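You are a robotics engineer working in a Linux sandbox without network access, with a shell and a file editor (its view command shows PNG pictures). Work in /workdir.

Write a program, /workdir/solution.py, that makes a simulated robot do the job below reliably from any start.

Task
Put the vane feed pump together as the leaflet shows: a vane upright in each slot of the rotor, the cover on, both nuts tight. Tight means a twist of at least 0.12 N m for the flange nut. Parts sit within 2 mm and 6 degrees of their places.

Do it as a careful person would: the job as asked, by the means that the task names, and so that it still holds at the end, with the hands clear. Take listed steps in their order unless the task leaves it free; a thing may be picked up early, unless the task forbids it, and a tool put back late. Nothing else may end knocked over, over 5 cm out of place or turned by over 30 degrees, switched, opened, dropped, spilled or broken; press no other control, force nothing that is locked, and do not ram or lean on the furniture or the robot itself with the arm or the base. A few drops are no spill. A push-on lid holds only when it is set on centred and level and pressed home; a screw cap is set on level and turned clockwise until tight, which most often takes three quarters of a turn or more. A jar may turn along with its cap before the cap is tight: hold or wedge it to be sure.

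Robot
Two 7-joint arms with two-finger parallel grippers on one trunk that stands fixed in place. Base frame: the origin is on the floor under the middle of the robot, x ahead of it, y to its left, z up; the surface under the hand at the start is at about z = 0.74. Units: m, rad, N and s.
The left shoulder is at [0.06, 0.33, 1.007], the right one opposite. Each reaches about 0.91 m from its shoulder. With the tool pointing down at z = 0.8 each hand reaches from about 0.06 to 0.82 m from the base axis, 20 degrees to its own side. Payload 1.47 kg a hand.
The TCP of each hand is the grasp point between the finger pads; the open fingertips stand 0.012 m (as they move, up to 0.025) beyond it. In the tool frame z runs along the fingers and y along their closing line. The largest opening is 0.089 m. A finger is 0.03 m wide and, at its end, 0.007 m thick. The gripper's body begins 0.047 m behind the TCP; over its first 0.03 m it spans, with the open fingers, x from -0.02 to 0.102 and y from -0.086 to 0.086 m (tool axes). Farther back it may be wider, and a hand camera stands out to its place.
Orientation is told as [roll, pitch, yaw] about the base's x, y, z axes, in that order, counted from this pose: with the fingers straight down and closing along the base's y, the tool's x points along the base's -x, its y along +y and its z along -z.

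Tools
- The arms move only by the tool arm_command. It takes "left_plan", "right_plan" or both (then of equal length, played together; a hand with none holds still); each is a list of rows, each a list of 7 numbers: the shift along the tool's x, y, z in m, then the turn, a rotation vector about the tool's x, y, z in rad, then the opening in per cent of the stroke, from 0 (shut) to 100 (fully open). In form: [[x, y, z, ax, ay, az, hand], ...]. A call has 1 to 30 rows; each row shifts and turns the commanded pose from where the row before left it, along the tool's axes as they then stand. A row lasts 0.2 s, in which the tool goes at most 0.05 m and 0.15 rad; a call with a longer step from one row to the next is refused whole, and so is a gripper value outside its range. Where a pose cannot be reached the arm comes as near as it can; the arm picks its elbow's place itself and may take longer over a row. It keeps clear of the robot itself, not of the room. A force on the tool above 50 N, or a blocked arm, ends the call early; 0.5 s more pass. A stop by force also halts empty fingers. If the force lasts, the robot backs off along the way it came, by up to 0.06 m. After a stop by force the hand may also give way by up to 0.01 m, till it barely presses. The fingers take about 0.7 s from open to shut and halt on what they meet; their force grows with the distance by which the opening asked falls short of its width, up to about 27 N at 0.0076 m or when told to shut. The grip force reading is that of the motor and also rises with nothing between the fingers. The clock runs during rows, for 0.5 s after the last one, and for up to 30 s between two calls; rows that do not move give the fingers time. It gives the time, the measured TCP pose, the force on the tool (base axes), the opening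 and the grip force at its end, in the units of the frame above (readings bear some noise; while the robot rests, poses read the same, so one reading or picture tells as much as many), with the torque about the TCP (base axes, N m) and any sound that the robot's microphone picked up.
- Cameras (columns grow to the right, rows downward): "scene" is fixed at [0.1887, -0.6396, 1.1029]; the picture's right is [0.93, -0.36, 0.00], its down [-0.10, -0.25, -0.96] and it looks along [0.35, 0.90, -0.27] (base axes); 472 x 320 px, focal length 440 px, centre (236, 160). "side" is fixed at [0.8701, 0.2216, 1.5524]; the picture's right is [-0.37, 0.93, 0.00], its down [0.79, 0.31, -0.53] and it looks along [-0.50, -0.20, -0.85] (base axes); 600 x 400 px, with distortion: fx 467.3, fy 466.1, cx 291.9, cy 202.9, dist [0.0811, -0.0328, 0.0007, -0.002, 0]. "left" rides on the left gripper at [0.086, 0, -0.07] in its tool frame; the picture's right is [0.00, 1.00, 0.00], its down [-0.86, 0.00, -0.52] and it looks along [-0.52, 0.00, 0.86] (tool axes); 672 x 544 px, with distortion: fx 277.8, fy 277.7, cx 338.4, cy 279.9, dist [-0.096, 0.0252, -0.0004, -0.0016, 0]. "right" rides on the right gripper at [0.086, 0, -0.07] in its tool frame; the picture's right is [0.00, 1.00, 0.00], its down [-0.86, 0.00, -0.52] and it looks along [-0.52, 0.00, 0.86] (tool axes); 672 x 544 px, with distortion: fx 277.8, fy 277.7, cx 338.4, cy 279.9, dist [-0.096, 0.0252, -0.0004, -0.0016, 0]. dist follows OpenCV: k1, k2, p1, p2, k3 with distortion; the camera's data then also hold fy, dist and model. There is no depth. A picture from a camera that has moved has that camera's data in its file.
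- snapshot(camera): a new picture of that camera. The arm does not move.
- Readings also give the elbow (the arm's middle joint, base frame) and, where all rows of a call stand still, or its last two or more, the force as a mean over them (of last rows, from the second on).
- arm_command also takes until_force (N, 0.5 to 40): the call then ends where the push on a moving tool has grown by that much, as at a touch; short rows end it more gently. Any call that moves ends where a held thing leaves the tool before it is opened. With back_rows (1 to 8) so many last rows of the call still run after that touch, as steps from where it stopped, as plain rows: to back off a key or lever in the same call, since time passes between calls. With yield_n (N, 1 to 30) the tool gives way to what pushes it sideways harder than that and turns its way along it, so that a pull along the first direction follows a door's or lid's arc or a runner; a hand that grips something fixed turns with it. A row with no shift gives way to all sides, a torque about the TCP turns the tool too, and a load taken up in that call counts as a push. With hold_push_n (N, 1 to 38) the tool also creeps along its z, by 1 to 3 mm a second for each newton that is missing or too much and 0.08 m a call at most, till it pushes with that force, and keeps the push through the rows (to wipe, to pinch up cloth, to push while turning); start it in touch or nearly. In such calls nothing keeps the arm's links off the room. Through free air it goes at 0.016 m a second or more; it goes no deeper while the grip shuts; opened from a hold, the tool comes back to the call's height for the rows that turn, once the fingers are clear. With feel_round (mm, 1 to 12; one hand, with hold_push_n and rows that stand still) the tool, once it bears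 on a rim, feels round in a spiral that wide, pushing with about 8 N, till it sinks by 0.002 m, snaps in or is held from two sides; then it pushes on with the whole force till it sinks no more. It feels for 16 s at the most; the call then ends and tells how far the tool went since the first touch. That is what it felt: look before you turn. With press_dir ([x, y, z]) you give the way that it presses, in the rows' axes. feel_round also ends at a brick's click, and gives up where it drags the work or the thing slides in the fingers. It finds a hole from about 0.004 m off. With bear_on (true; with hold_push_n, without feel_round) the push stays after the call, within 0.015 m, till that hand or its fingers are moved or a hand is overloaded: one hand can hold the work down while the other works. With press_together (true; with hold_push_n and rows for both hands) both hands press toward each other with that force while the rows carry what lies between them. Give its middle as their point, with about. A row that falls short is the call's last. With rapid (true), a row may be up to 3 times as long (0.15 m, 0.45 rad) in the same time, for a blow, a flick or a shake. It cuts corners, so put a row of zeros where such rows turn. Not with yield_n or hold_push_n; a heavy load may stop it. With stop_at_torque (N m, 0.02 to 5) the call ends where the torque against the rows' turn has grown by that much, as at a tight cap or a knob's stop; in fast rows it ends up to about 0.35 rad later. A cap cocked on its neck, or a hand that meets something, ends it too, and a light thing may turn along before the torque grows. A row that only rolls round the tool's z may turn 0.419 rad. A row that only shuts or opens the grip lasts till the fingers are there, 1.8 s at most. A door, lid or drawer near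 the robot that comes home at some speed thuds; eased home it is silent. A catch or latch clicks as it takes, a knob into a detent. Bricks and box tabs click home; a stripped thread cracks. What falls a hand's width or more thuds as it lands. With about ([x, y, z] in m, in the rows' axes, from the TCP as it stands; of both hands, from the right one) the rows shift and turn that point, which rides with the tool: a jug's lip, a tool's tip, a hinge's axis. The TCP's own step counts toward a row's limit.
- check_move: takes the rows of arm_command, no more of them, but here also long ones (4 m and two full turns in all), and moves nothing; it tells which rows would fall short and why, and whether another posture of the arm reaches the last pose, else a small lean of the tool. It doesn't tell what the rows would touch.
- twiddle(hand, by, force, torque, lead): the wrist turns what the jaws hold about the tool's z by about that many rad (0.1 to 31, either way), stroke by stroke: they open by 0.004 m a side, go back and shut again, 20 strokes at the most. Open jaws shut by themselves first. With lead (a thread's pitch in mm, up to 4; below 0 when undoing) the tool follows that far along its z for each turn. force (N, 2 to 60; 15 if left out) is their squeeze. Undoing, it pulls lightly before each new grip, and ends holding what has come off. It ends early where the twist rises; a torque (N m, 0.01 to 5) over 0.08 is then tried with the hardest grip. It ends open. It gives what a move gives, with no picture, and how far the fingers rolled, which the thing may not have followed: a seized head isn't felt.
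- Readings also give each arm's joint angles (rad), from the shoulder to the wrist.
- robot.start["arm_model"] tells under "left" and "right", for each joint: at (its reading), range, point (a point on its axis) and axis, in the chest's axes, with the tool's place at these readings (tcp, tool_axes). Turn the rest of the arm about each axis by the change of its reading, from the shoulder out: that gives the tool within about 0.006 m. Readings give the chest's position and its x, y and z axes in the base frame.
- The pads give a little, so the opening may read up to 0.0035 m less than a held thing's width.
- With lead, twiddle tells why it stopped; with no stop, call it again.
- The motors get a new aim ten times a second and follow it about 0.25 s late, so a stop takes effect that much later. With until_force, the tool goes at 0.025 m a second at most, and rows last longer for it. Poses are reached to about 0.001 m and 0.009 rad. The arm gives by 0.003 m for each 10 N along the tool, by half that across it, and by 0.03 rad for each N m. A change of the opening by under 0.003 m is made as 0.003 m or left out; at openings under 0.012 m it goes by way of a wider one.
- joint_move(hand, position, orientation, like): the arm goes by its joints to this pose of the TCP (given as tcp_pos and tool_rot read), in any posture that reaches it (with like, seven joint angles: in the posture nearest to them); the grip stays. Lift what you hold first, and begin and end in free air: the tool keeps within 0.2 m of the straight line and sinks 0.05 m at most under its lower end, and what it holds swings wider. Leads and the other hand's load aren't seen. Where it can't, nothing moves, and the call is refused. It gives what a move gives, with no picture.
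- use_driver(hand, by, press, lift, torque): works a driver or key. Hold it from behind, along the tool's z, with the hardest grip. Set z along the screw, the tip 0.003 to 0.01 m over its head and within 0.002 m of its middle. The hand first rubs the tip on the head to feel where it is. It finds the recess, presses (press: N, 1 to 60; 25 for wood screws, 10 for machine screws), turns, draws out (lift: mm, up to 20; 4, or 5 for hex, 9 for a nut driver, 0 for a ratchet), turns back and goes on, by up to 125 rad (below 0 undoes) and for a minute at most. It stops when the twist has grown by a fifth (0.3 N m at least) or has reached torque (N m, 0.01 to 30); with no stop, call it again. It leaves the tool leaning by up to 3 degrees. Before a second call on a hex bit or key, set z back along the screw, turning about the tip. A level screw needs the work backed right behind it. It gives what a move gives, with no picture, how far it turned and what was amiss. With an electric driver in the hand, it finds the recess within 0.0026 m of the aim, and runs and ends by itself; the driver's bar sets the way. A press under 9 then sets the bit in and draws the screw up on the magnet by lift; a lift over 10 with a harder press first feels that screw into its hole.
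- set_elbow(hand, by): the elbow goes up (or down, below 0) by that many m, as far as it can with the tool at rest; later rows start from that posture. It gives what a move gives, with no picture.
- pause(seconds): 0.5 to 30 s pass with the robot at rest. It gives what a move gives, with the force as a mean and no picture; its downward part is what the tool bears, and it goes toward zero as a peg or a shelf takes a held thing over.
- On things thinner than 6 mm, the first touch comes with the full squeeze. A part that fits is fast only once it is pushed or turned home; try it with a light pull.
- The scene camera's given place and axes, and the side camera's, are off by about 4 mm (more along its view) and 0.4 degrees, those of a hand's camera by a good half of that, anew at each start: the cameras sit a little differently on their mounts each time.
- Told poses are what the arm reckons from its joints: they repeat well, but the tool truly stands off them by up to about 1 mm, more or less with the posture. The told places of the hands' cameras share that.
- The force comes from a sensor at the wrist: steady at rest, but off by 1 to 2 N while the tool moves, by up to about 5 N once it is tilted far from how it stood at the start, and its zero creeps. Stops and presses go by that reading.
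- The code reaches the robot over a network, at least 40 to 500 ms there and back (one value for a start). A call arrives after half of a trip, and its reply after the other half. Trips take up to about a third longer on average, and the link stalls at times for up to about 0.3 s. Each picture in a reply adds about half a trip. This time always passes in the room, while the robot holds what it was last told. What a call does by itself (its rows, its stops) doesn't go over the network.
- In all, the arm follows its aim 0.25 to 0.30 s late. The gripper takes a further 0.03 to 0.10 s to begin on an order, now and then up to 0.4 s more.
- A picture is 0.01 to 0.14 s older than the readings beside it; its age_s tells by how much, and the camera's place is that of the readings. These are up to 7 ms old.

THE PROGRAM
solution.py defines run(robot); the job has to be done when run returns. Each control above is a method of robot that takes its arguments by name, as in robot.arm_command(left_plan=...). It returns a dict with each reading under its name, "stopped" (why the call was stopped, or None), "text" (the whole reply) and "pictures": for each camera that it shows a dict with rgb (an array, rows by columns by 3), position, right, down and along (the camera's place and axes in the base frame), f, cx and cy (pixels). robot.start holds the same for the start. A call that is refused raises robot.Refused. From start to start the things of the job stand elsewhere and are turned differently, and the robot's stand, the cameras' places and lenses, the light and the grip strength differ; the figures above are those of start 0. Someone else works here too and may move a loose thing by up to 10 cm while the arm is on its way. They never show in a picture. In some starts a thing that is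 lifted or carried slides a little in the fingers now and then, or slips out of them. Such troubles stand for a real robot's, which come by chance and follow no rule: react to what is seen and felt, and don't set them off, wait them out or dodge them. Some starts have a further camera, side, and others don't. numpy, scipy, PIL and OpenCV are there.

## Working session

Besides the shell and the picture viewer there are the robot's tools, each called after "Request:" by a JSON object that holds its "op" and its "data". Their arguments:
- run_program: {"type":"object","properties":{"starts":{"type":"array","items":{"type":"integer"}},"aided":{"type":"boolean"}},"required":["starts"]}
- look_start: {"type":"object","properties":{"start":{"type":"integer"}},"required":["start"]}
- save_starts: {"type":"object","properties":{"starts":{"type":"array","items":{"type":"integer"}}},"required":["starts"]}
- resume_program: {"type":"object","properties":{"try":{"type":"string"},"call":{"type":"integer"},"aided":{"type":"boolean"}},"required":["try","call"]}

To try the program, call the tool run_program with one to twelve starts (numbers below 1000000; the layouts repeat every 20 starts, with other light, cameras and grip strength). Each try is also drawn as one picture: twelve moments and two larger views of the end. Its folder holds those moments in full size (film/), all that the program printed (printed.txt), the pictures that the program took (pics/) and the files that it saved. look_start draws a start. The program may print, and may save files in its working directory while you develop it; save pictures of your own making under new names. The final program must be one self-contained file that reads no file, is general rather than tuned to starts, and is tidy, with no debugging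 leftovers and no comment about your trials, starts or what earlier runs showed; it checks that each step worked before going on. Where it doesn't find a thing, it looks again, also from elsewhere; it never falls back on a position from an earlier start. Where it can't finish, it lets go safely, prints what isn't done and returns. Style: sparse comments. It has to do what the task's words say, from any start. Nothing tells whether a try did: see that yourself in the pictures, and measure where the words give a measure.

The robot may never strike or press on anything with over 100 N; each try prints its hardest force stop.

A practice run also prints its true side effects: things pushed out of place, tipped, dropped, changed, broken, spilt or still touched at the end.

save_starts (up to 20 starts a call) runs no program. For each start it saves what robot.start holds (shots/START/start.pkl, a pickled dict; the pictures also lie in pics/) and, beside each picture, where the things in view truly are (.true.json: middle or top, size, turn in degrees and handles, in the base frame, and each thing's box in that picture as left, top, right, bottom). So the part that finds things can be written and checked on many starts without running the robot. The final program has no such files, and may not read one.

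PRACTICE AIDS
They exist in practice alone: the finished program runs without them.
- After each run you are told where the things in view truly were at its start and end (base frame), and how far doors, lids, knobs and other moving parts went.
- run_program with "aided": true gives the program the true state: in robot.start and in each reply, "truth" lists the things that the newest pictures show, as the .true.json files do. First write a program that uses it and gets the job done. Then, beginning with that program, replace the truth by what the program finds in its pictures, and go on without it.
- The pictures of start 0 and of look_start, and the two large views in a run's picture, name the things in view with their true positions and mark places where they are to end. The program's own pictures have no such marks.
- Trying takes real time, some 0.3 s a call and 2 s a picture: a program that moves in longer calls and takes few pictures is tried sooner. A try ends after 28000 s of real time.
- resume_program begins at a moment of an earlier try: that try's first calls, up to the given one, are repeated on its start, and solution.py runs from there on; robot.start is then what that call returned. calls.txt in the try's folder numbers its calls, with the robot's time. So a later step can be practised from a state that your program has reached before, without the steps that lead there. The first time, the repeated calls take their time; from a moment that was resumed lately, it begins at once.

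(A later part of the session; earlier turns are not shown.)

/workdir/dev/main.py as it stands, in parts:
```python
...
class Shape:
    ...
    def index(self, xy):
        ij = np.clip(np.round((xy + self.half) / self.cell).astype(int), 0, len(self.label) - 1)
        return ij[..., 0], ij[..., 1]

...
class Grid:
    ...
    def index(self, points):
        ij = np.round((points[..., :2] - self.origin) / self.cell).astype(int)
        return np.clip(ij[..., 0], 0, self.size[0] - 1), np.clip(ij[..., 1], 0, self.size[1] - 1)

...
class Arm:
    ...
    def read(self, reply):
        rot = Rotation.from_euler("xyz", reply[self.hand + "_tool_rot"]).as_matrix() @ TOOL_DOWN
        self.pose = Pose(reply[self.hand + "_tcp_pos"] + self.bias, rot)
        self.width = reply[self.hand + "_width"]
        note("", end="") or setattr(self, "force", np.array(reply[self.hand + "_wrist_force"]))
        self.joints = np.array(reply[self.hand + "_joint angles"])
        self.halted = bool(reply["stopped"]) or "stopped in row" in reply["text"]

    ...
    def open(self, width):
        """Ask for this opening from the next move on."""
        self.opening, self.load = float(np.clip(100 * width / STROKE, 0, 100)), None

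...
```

View /workdir/dev/ev0.png

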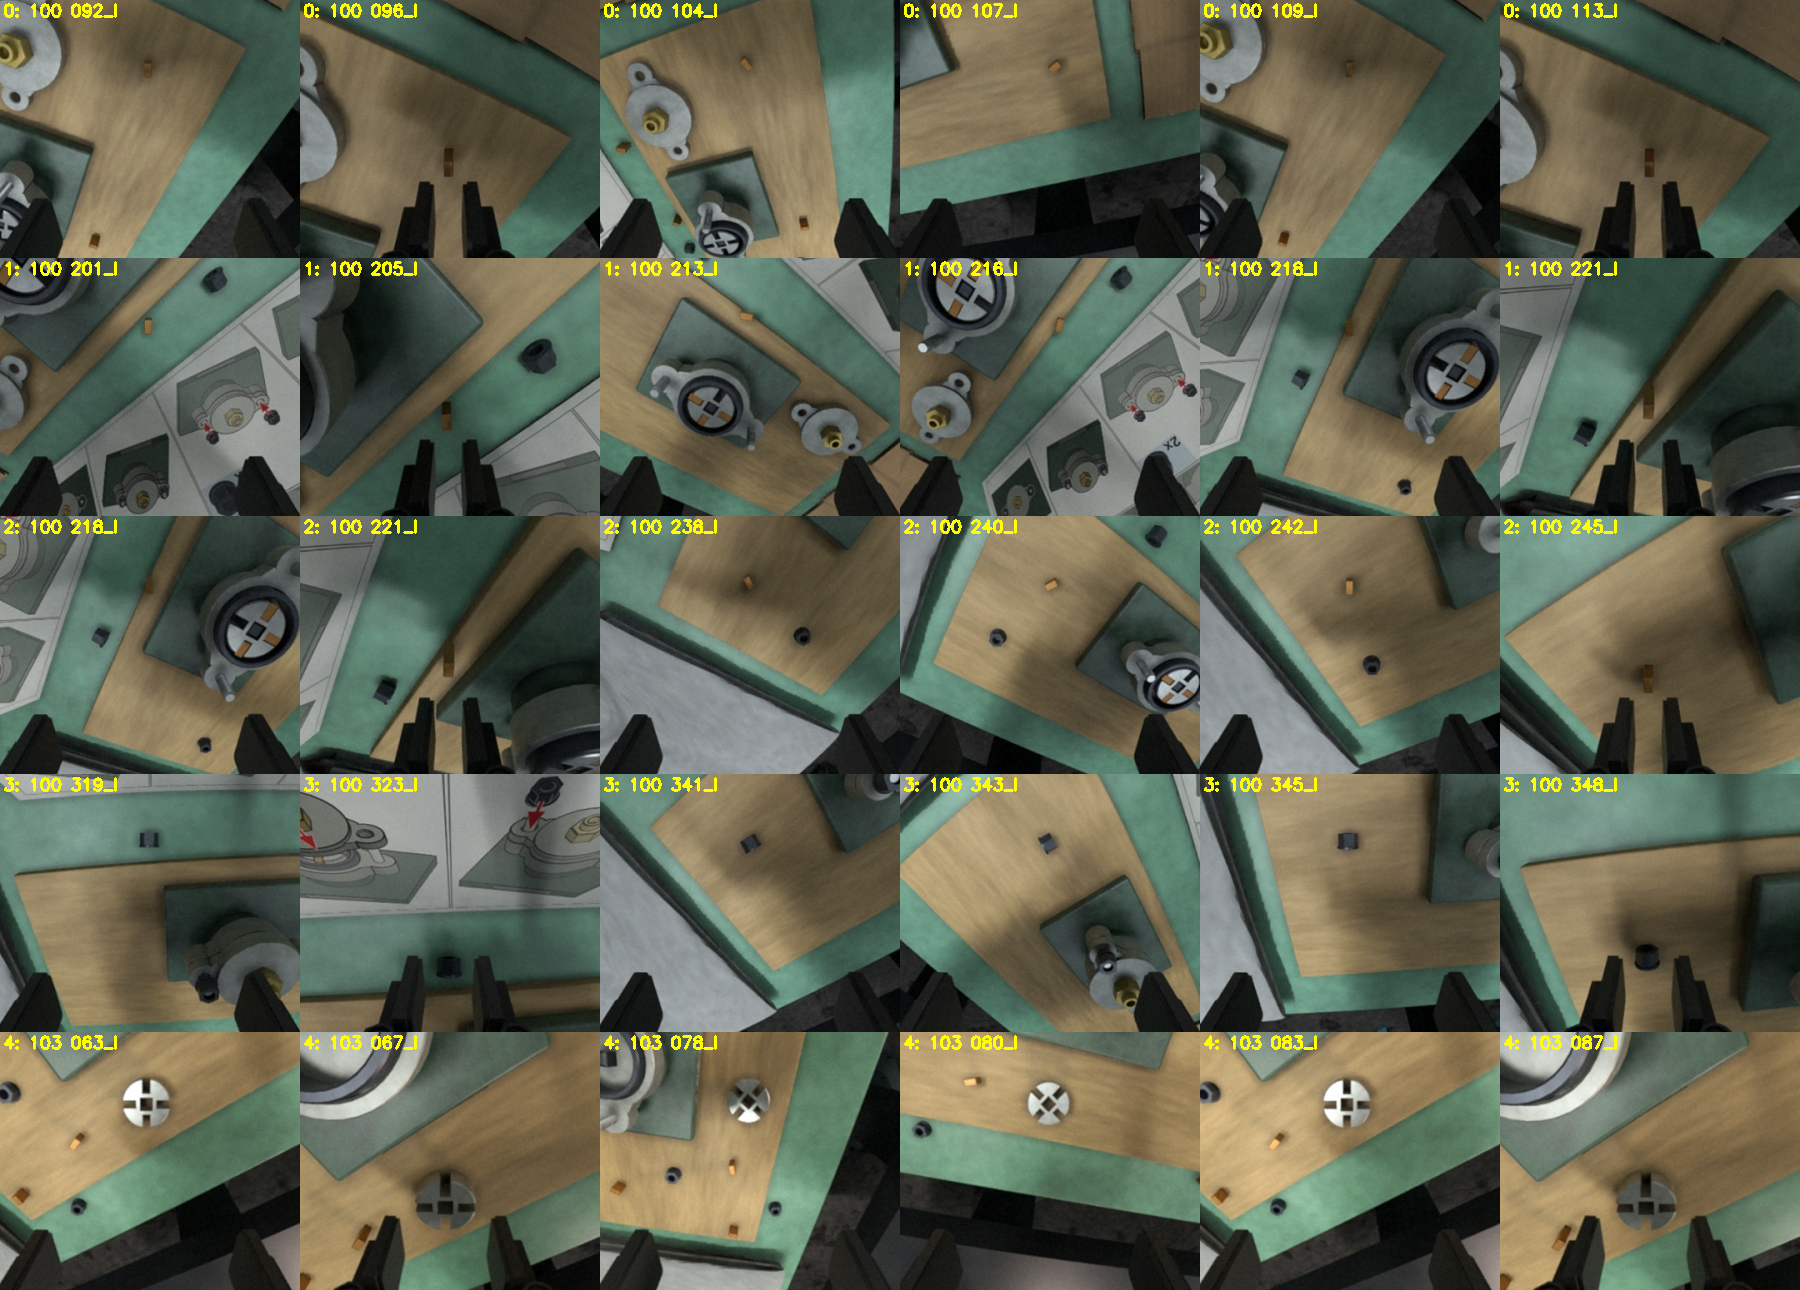

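View /workdir/dev/ev1.png

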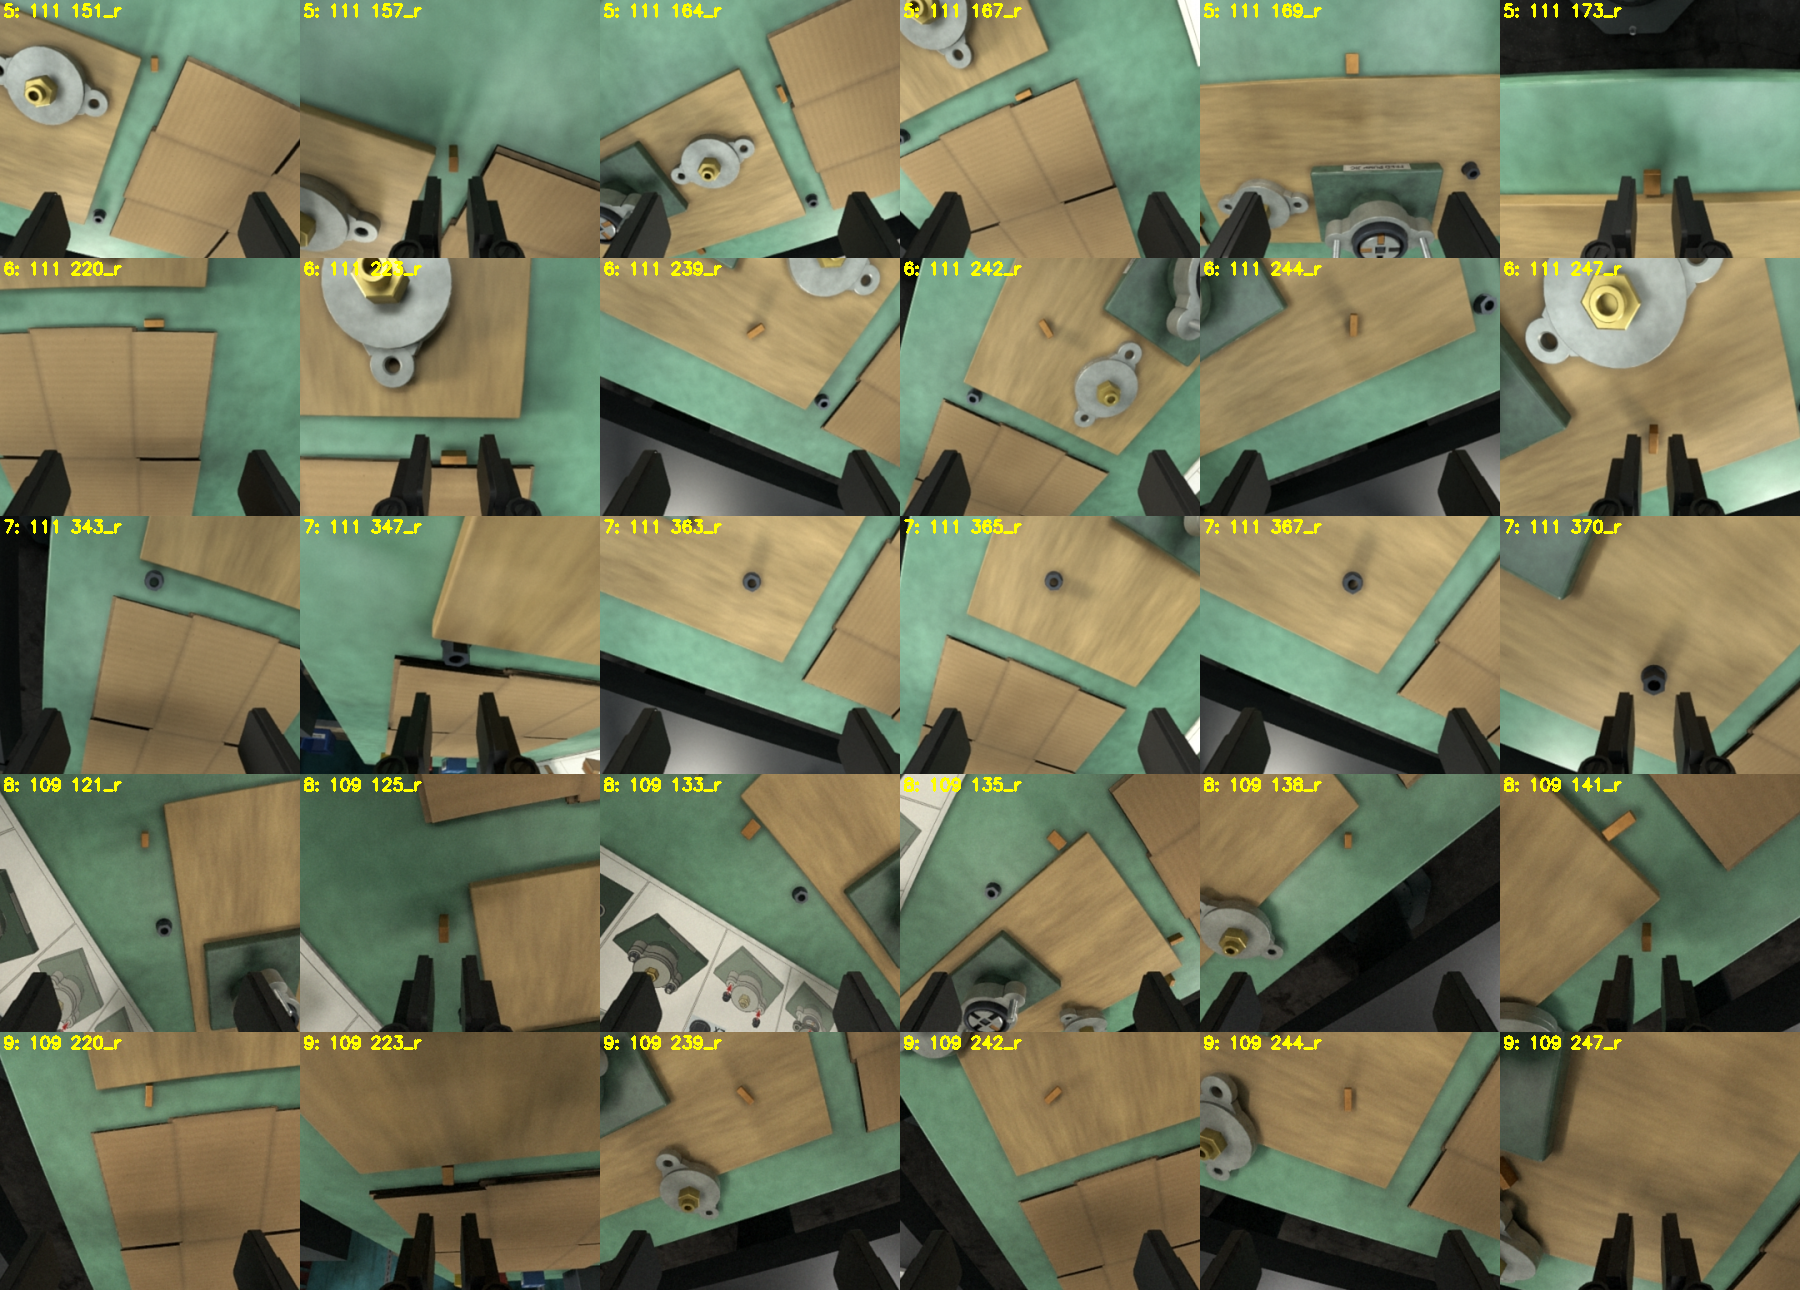

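View /workdir/dev/ev2.png

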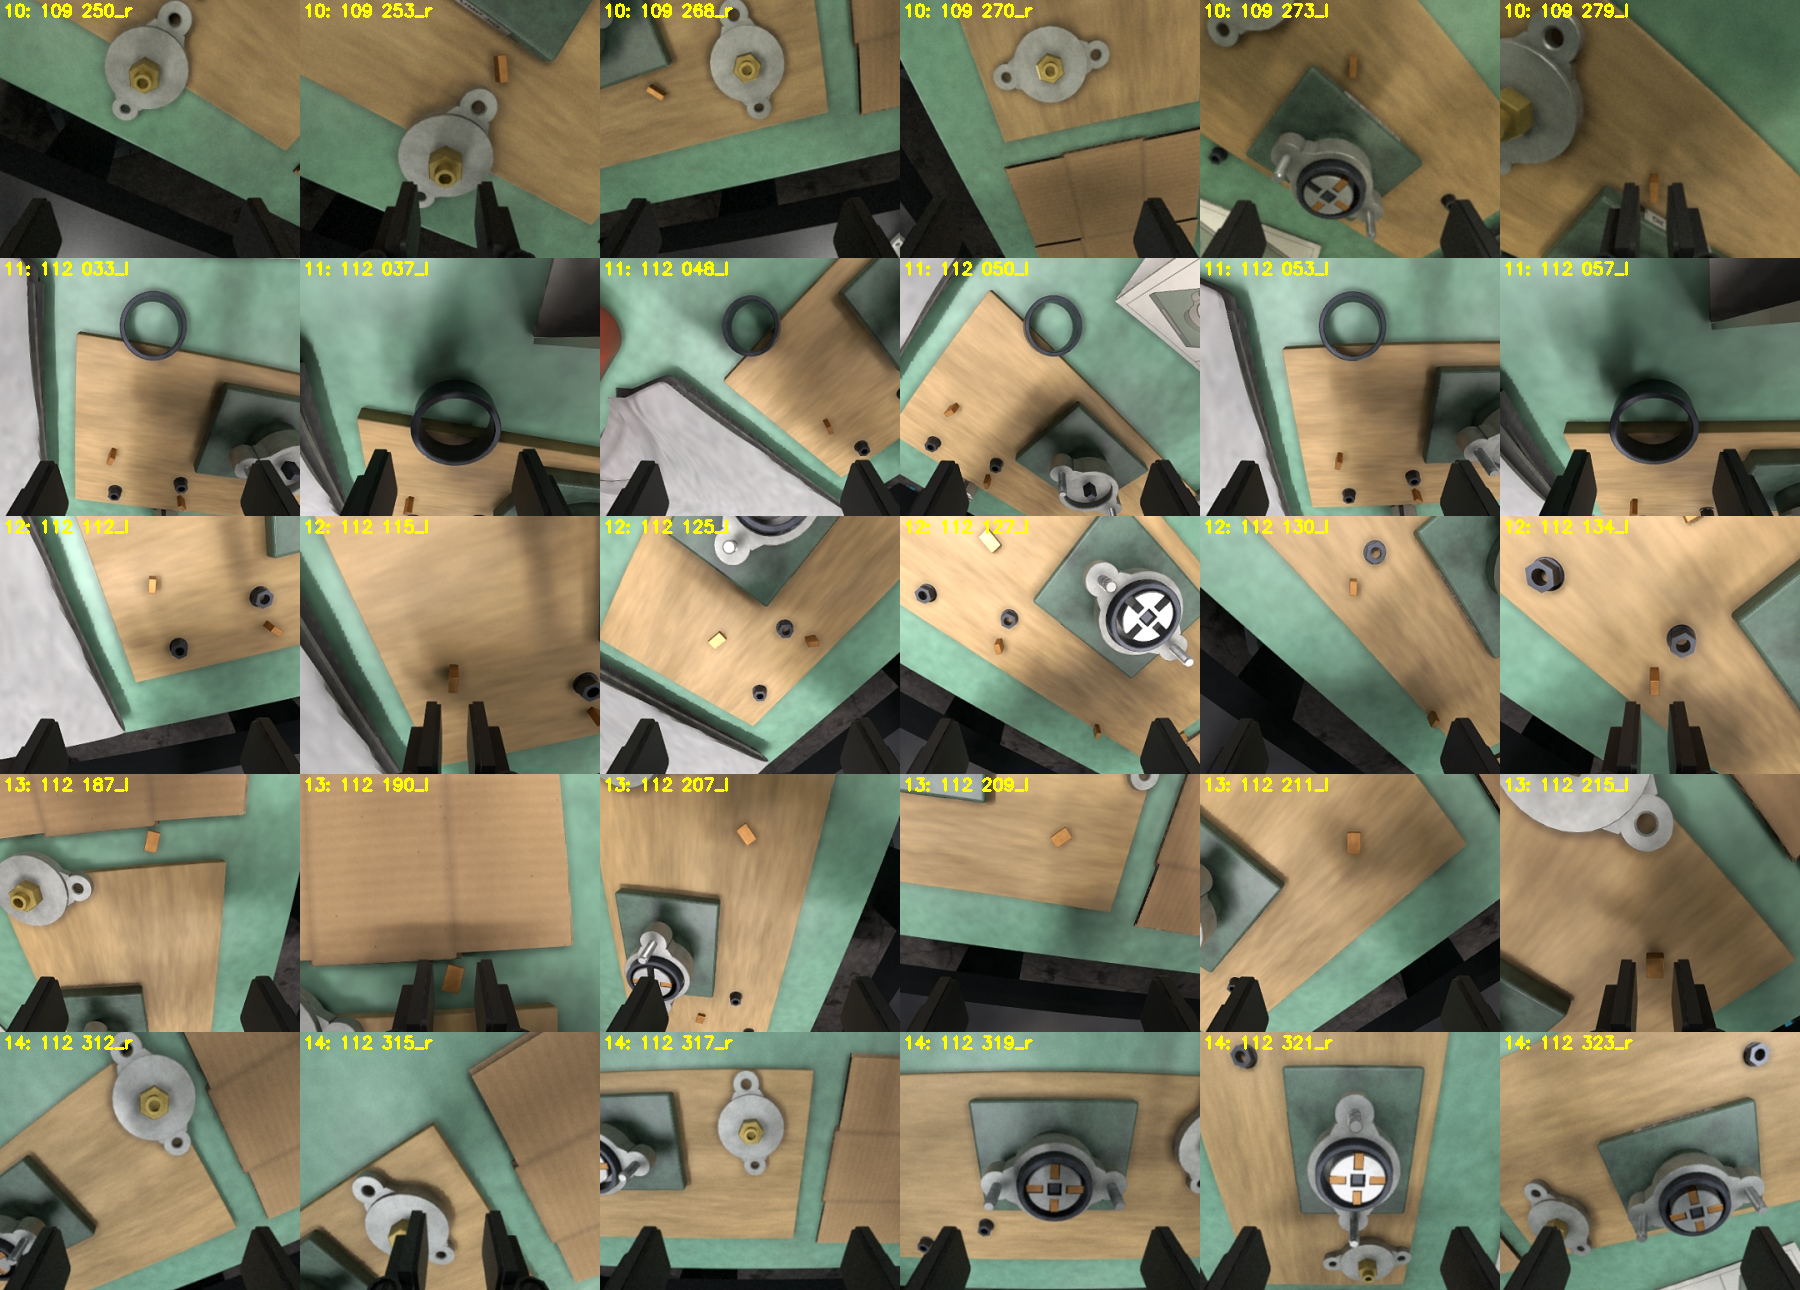

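View /workdir/dev/ev3.png

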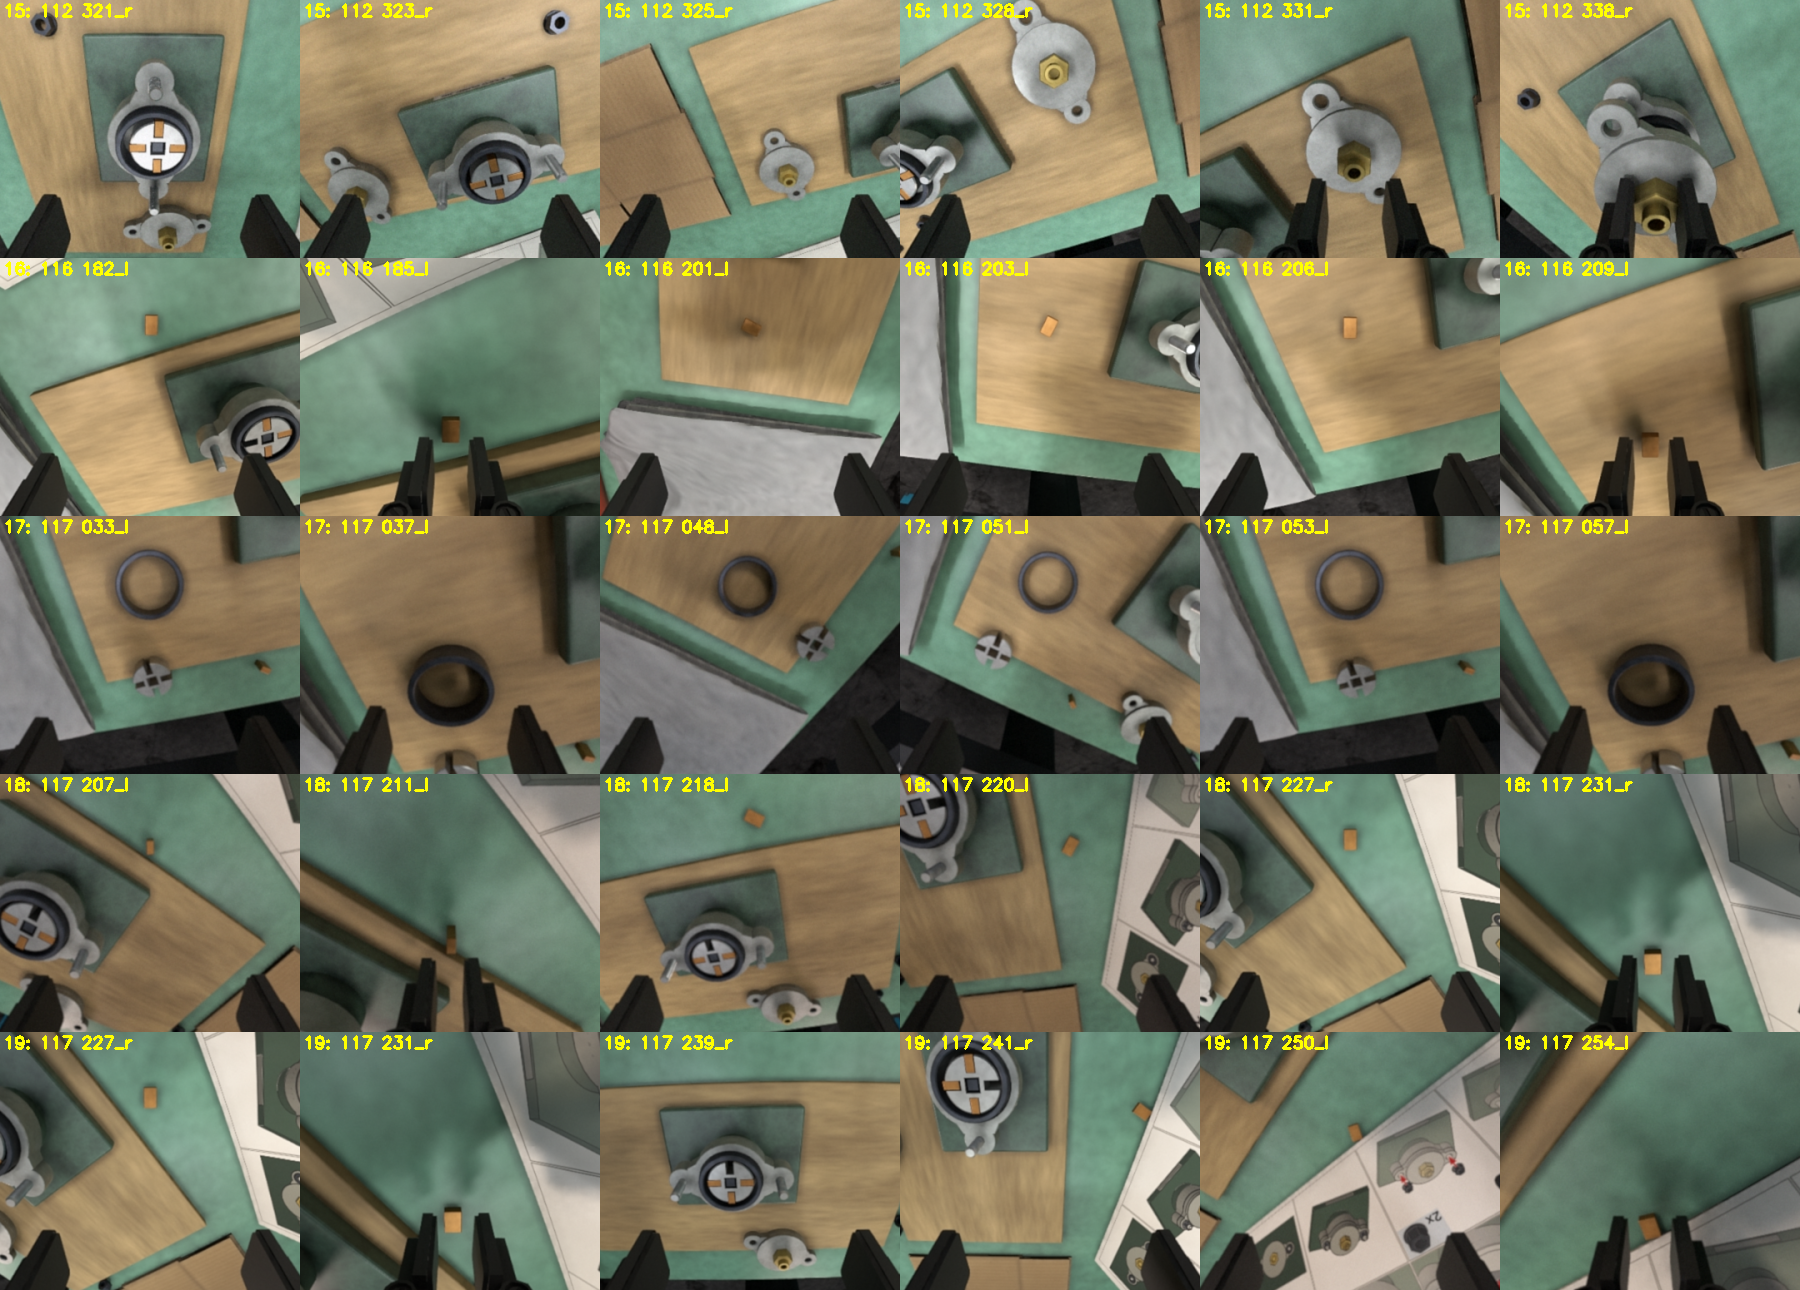

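```bash
cd /workdir/runs; python3 - <<'E'
import re,glob
def durs(run,a,b):
    c=[l.split() for l in open(run+'/calls.txt')]
    t={int(x[0]):float(x[1]) for x in c}
    return ' '.join('%.1f'%(t[i]-t[i-1]) for i in range(a+1,b))
print('final tries: durations of the calls between the close look and the next look')
for run,a,b in (('047_start100',96,104),('047_start100',205,213),('047_start103',67,78),('047_start111',157,164),('048_start109',125,133),('048_start112',37,48),('048_start112',115,125),('048_start117',37,48),('048_start117',211,218),('048_start117',231,239)):
    c=[l.split() for l in open(run+'/calls.txt')]
    s=[int(x[0]) for x in c if x[-1]=='snapshot']
    pics=sorted(f for f in glob.glob(run+'/pics/*.png') if '/000_' not in f)
    k=[int(f.split('/')[-1][:3]) for f in pics].index(b)
    print(run,s[k-1],s[k],durs(run,s[k-1],s[k]))
print('logged tries')
for d in sorted(glob.glob('028_*')+glob.glob('034_*')+glob.glob('027_*')):
    L=open(d+'/log.txt').read().splitlines()
    for i,l in enumerate(L):
        if 'SLIP' in l:
            m=[x for x in L[max(0,i-3):i] if 'gripped' in x or 'in hand' in x]
            n=re.findall(r'<(\d+)>',''.join(L[i-3:i+2]))
            print(d,l.strip()[:60],'|',m[-1].strip()[:40] if m else '',n)
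        if 'at part' in l and 'gripped' not in L[i+1]: print(d,'BLOCKED',l.strip()[:80])
E
```

```text
final tries: durations of the calls between the close look and the next look
047_start100 77 84 1.8 1.9 1.3 1.3 1.6 2.9
047_start100 172 180 1.8 1.7 1.3 1.3 1.4 1.7 3.5
047_start103 53 62 1.8 1.9 1.2 1.3 0.7 1.2 1.1 3.2
047_start111 128 135 1.7 1.7 1.3 1.3 1.3 3.1
048_start109 101 108 1.8 1.8 1.3 1.3 1.4 2.9
048_start112 29 38 1.7 1.6 1.7 1.2 0.9 1.2 1.2 3.8
048_start112 93 101 1.6 1.8 1.3 1.2 1.1 1.6 3.0
048_start117 29 38 2.1 1.9 1.5 1.5 0.8 1.5 1.2 3.3
048_start117 176 183 2.1 1.9 1.5 1.5 1.6 3.5
048_start117 194 202 2.0 2.0 1.4 1.5 2.3 1.7 4.3
logged tries
027_start13 SLIP [406.3  112.6  891.68] | gripped 14.4 14.0 [-0.2  0.4  0. ] ['202', '207']
027_start18 SLIP [558.53   9.11 891.98] | gripped 6.0 6.0 [ 0.3 -0.1  0.9] ['77', '82']
028_start41 SLIP [513.45  44.22 891.43] | gripped 53.6 54.0 [ 0.6 -0.4  0.3] ['27', '32', '33']
028_start45 SLIP [503.1 -87.6 891. ] | gripped 6.0 6.0 [-0.3  0.4  0.1] ['78', '83', '84']
028_start46 SLIP [401.17 -31.14 831.24] | gripped 38.4 38.6 [ 0.  -0.3 -0.1] ['56', '61']
028_start46 SLIP [688.2  -22.   892.74] | gripped 6.0 6.0 [-0.3  0.5  0.2] ['174', '179']
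028_start46 SLIP [594.07  76.36 889.44] | <239>[v48]  in hand [ 0.72 -0.02  4.49   ['239', '243']
028_start49 SLIP [538.52 149.28 891.25] | gripped 53.6 54.0 [-0.1 -0.3  0.2] ['29', '34']
028_start49 SLIP [496.9   34.9  867.91] | gripped 6.0 6.0 [0.  0.1 0.1] ['142', '147', '149']
028_start51 SLIP [ 515.4  -148.1   891.19] | gripped 6.1 6.0 [0.6 0.  0. ] ['128', '133']
028_start52 SLIP [ 420.9  -115.1   890.72] | gripped 22.0 22.0 [-0.2 -0.8 -0.5] ['313', '318']
028_start52 SLIP [ 420.1  -113.7   891.52] | gripped 22.0 22.0 [-0.1 -0.8 -0.6] ['432', '437']
028_start52 SLIP [ 420.7  -113.5   892.42] | gripped 22.0 22.0 [-0.4 -0.8 -0.3] ['593', '598', '599']
028_start52 SLIP [ 419.2  -114.4   892.42] | gripped 22.0 22.0 [ 0.2 -0.8 -0.5] ['608', '613']
034_start47 SLIP [579.27 114.61 892.11] | gripped 53.1 54.0 [-0.2  0.   0.4] ['38', '43']
034_start55 SLIP [429.92 101.34 884.75] | gripped 38.4 38.6 [-0.1  0.2  0.1] ['51', '56']
034_start55 SLIP [447.72 -25.16 892.85] | gripped 38.4 38.6 [ 0.   0.2 -0.1] ['65', '70', '71']
034_start57 SLIP [513.4   93.5  891.68] | gripped 6.0 6.0 [ 0.4  0.4 -0.1] ['128', '133', '134']
```

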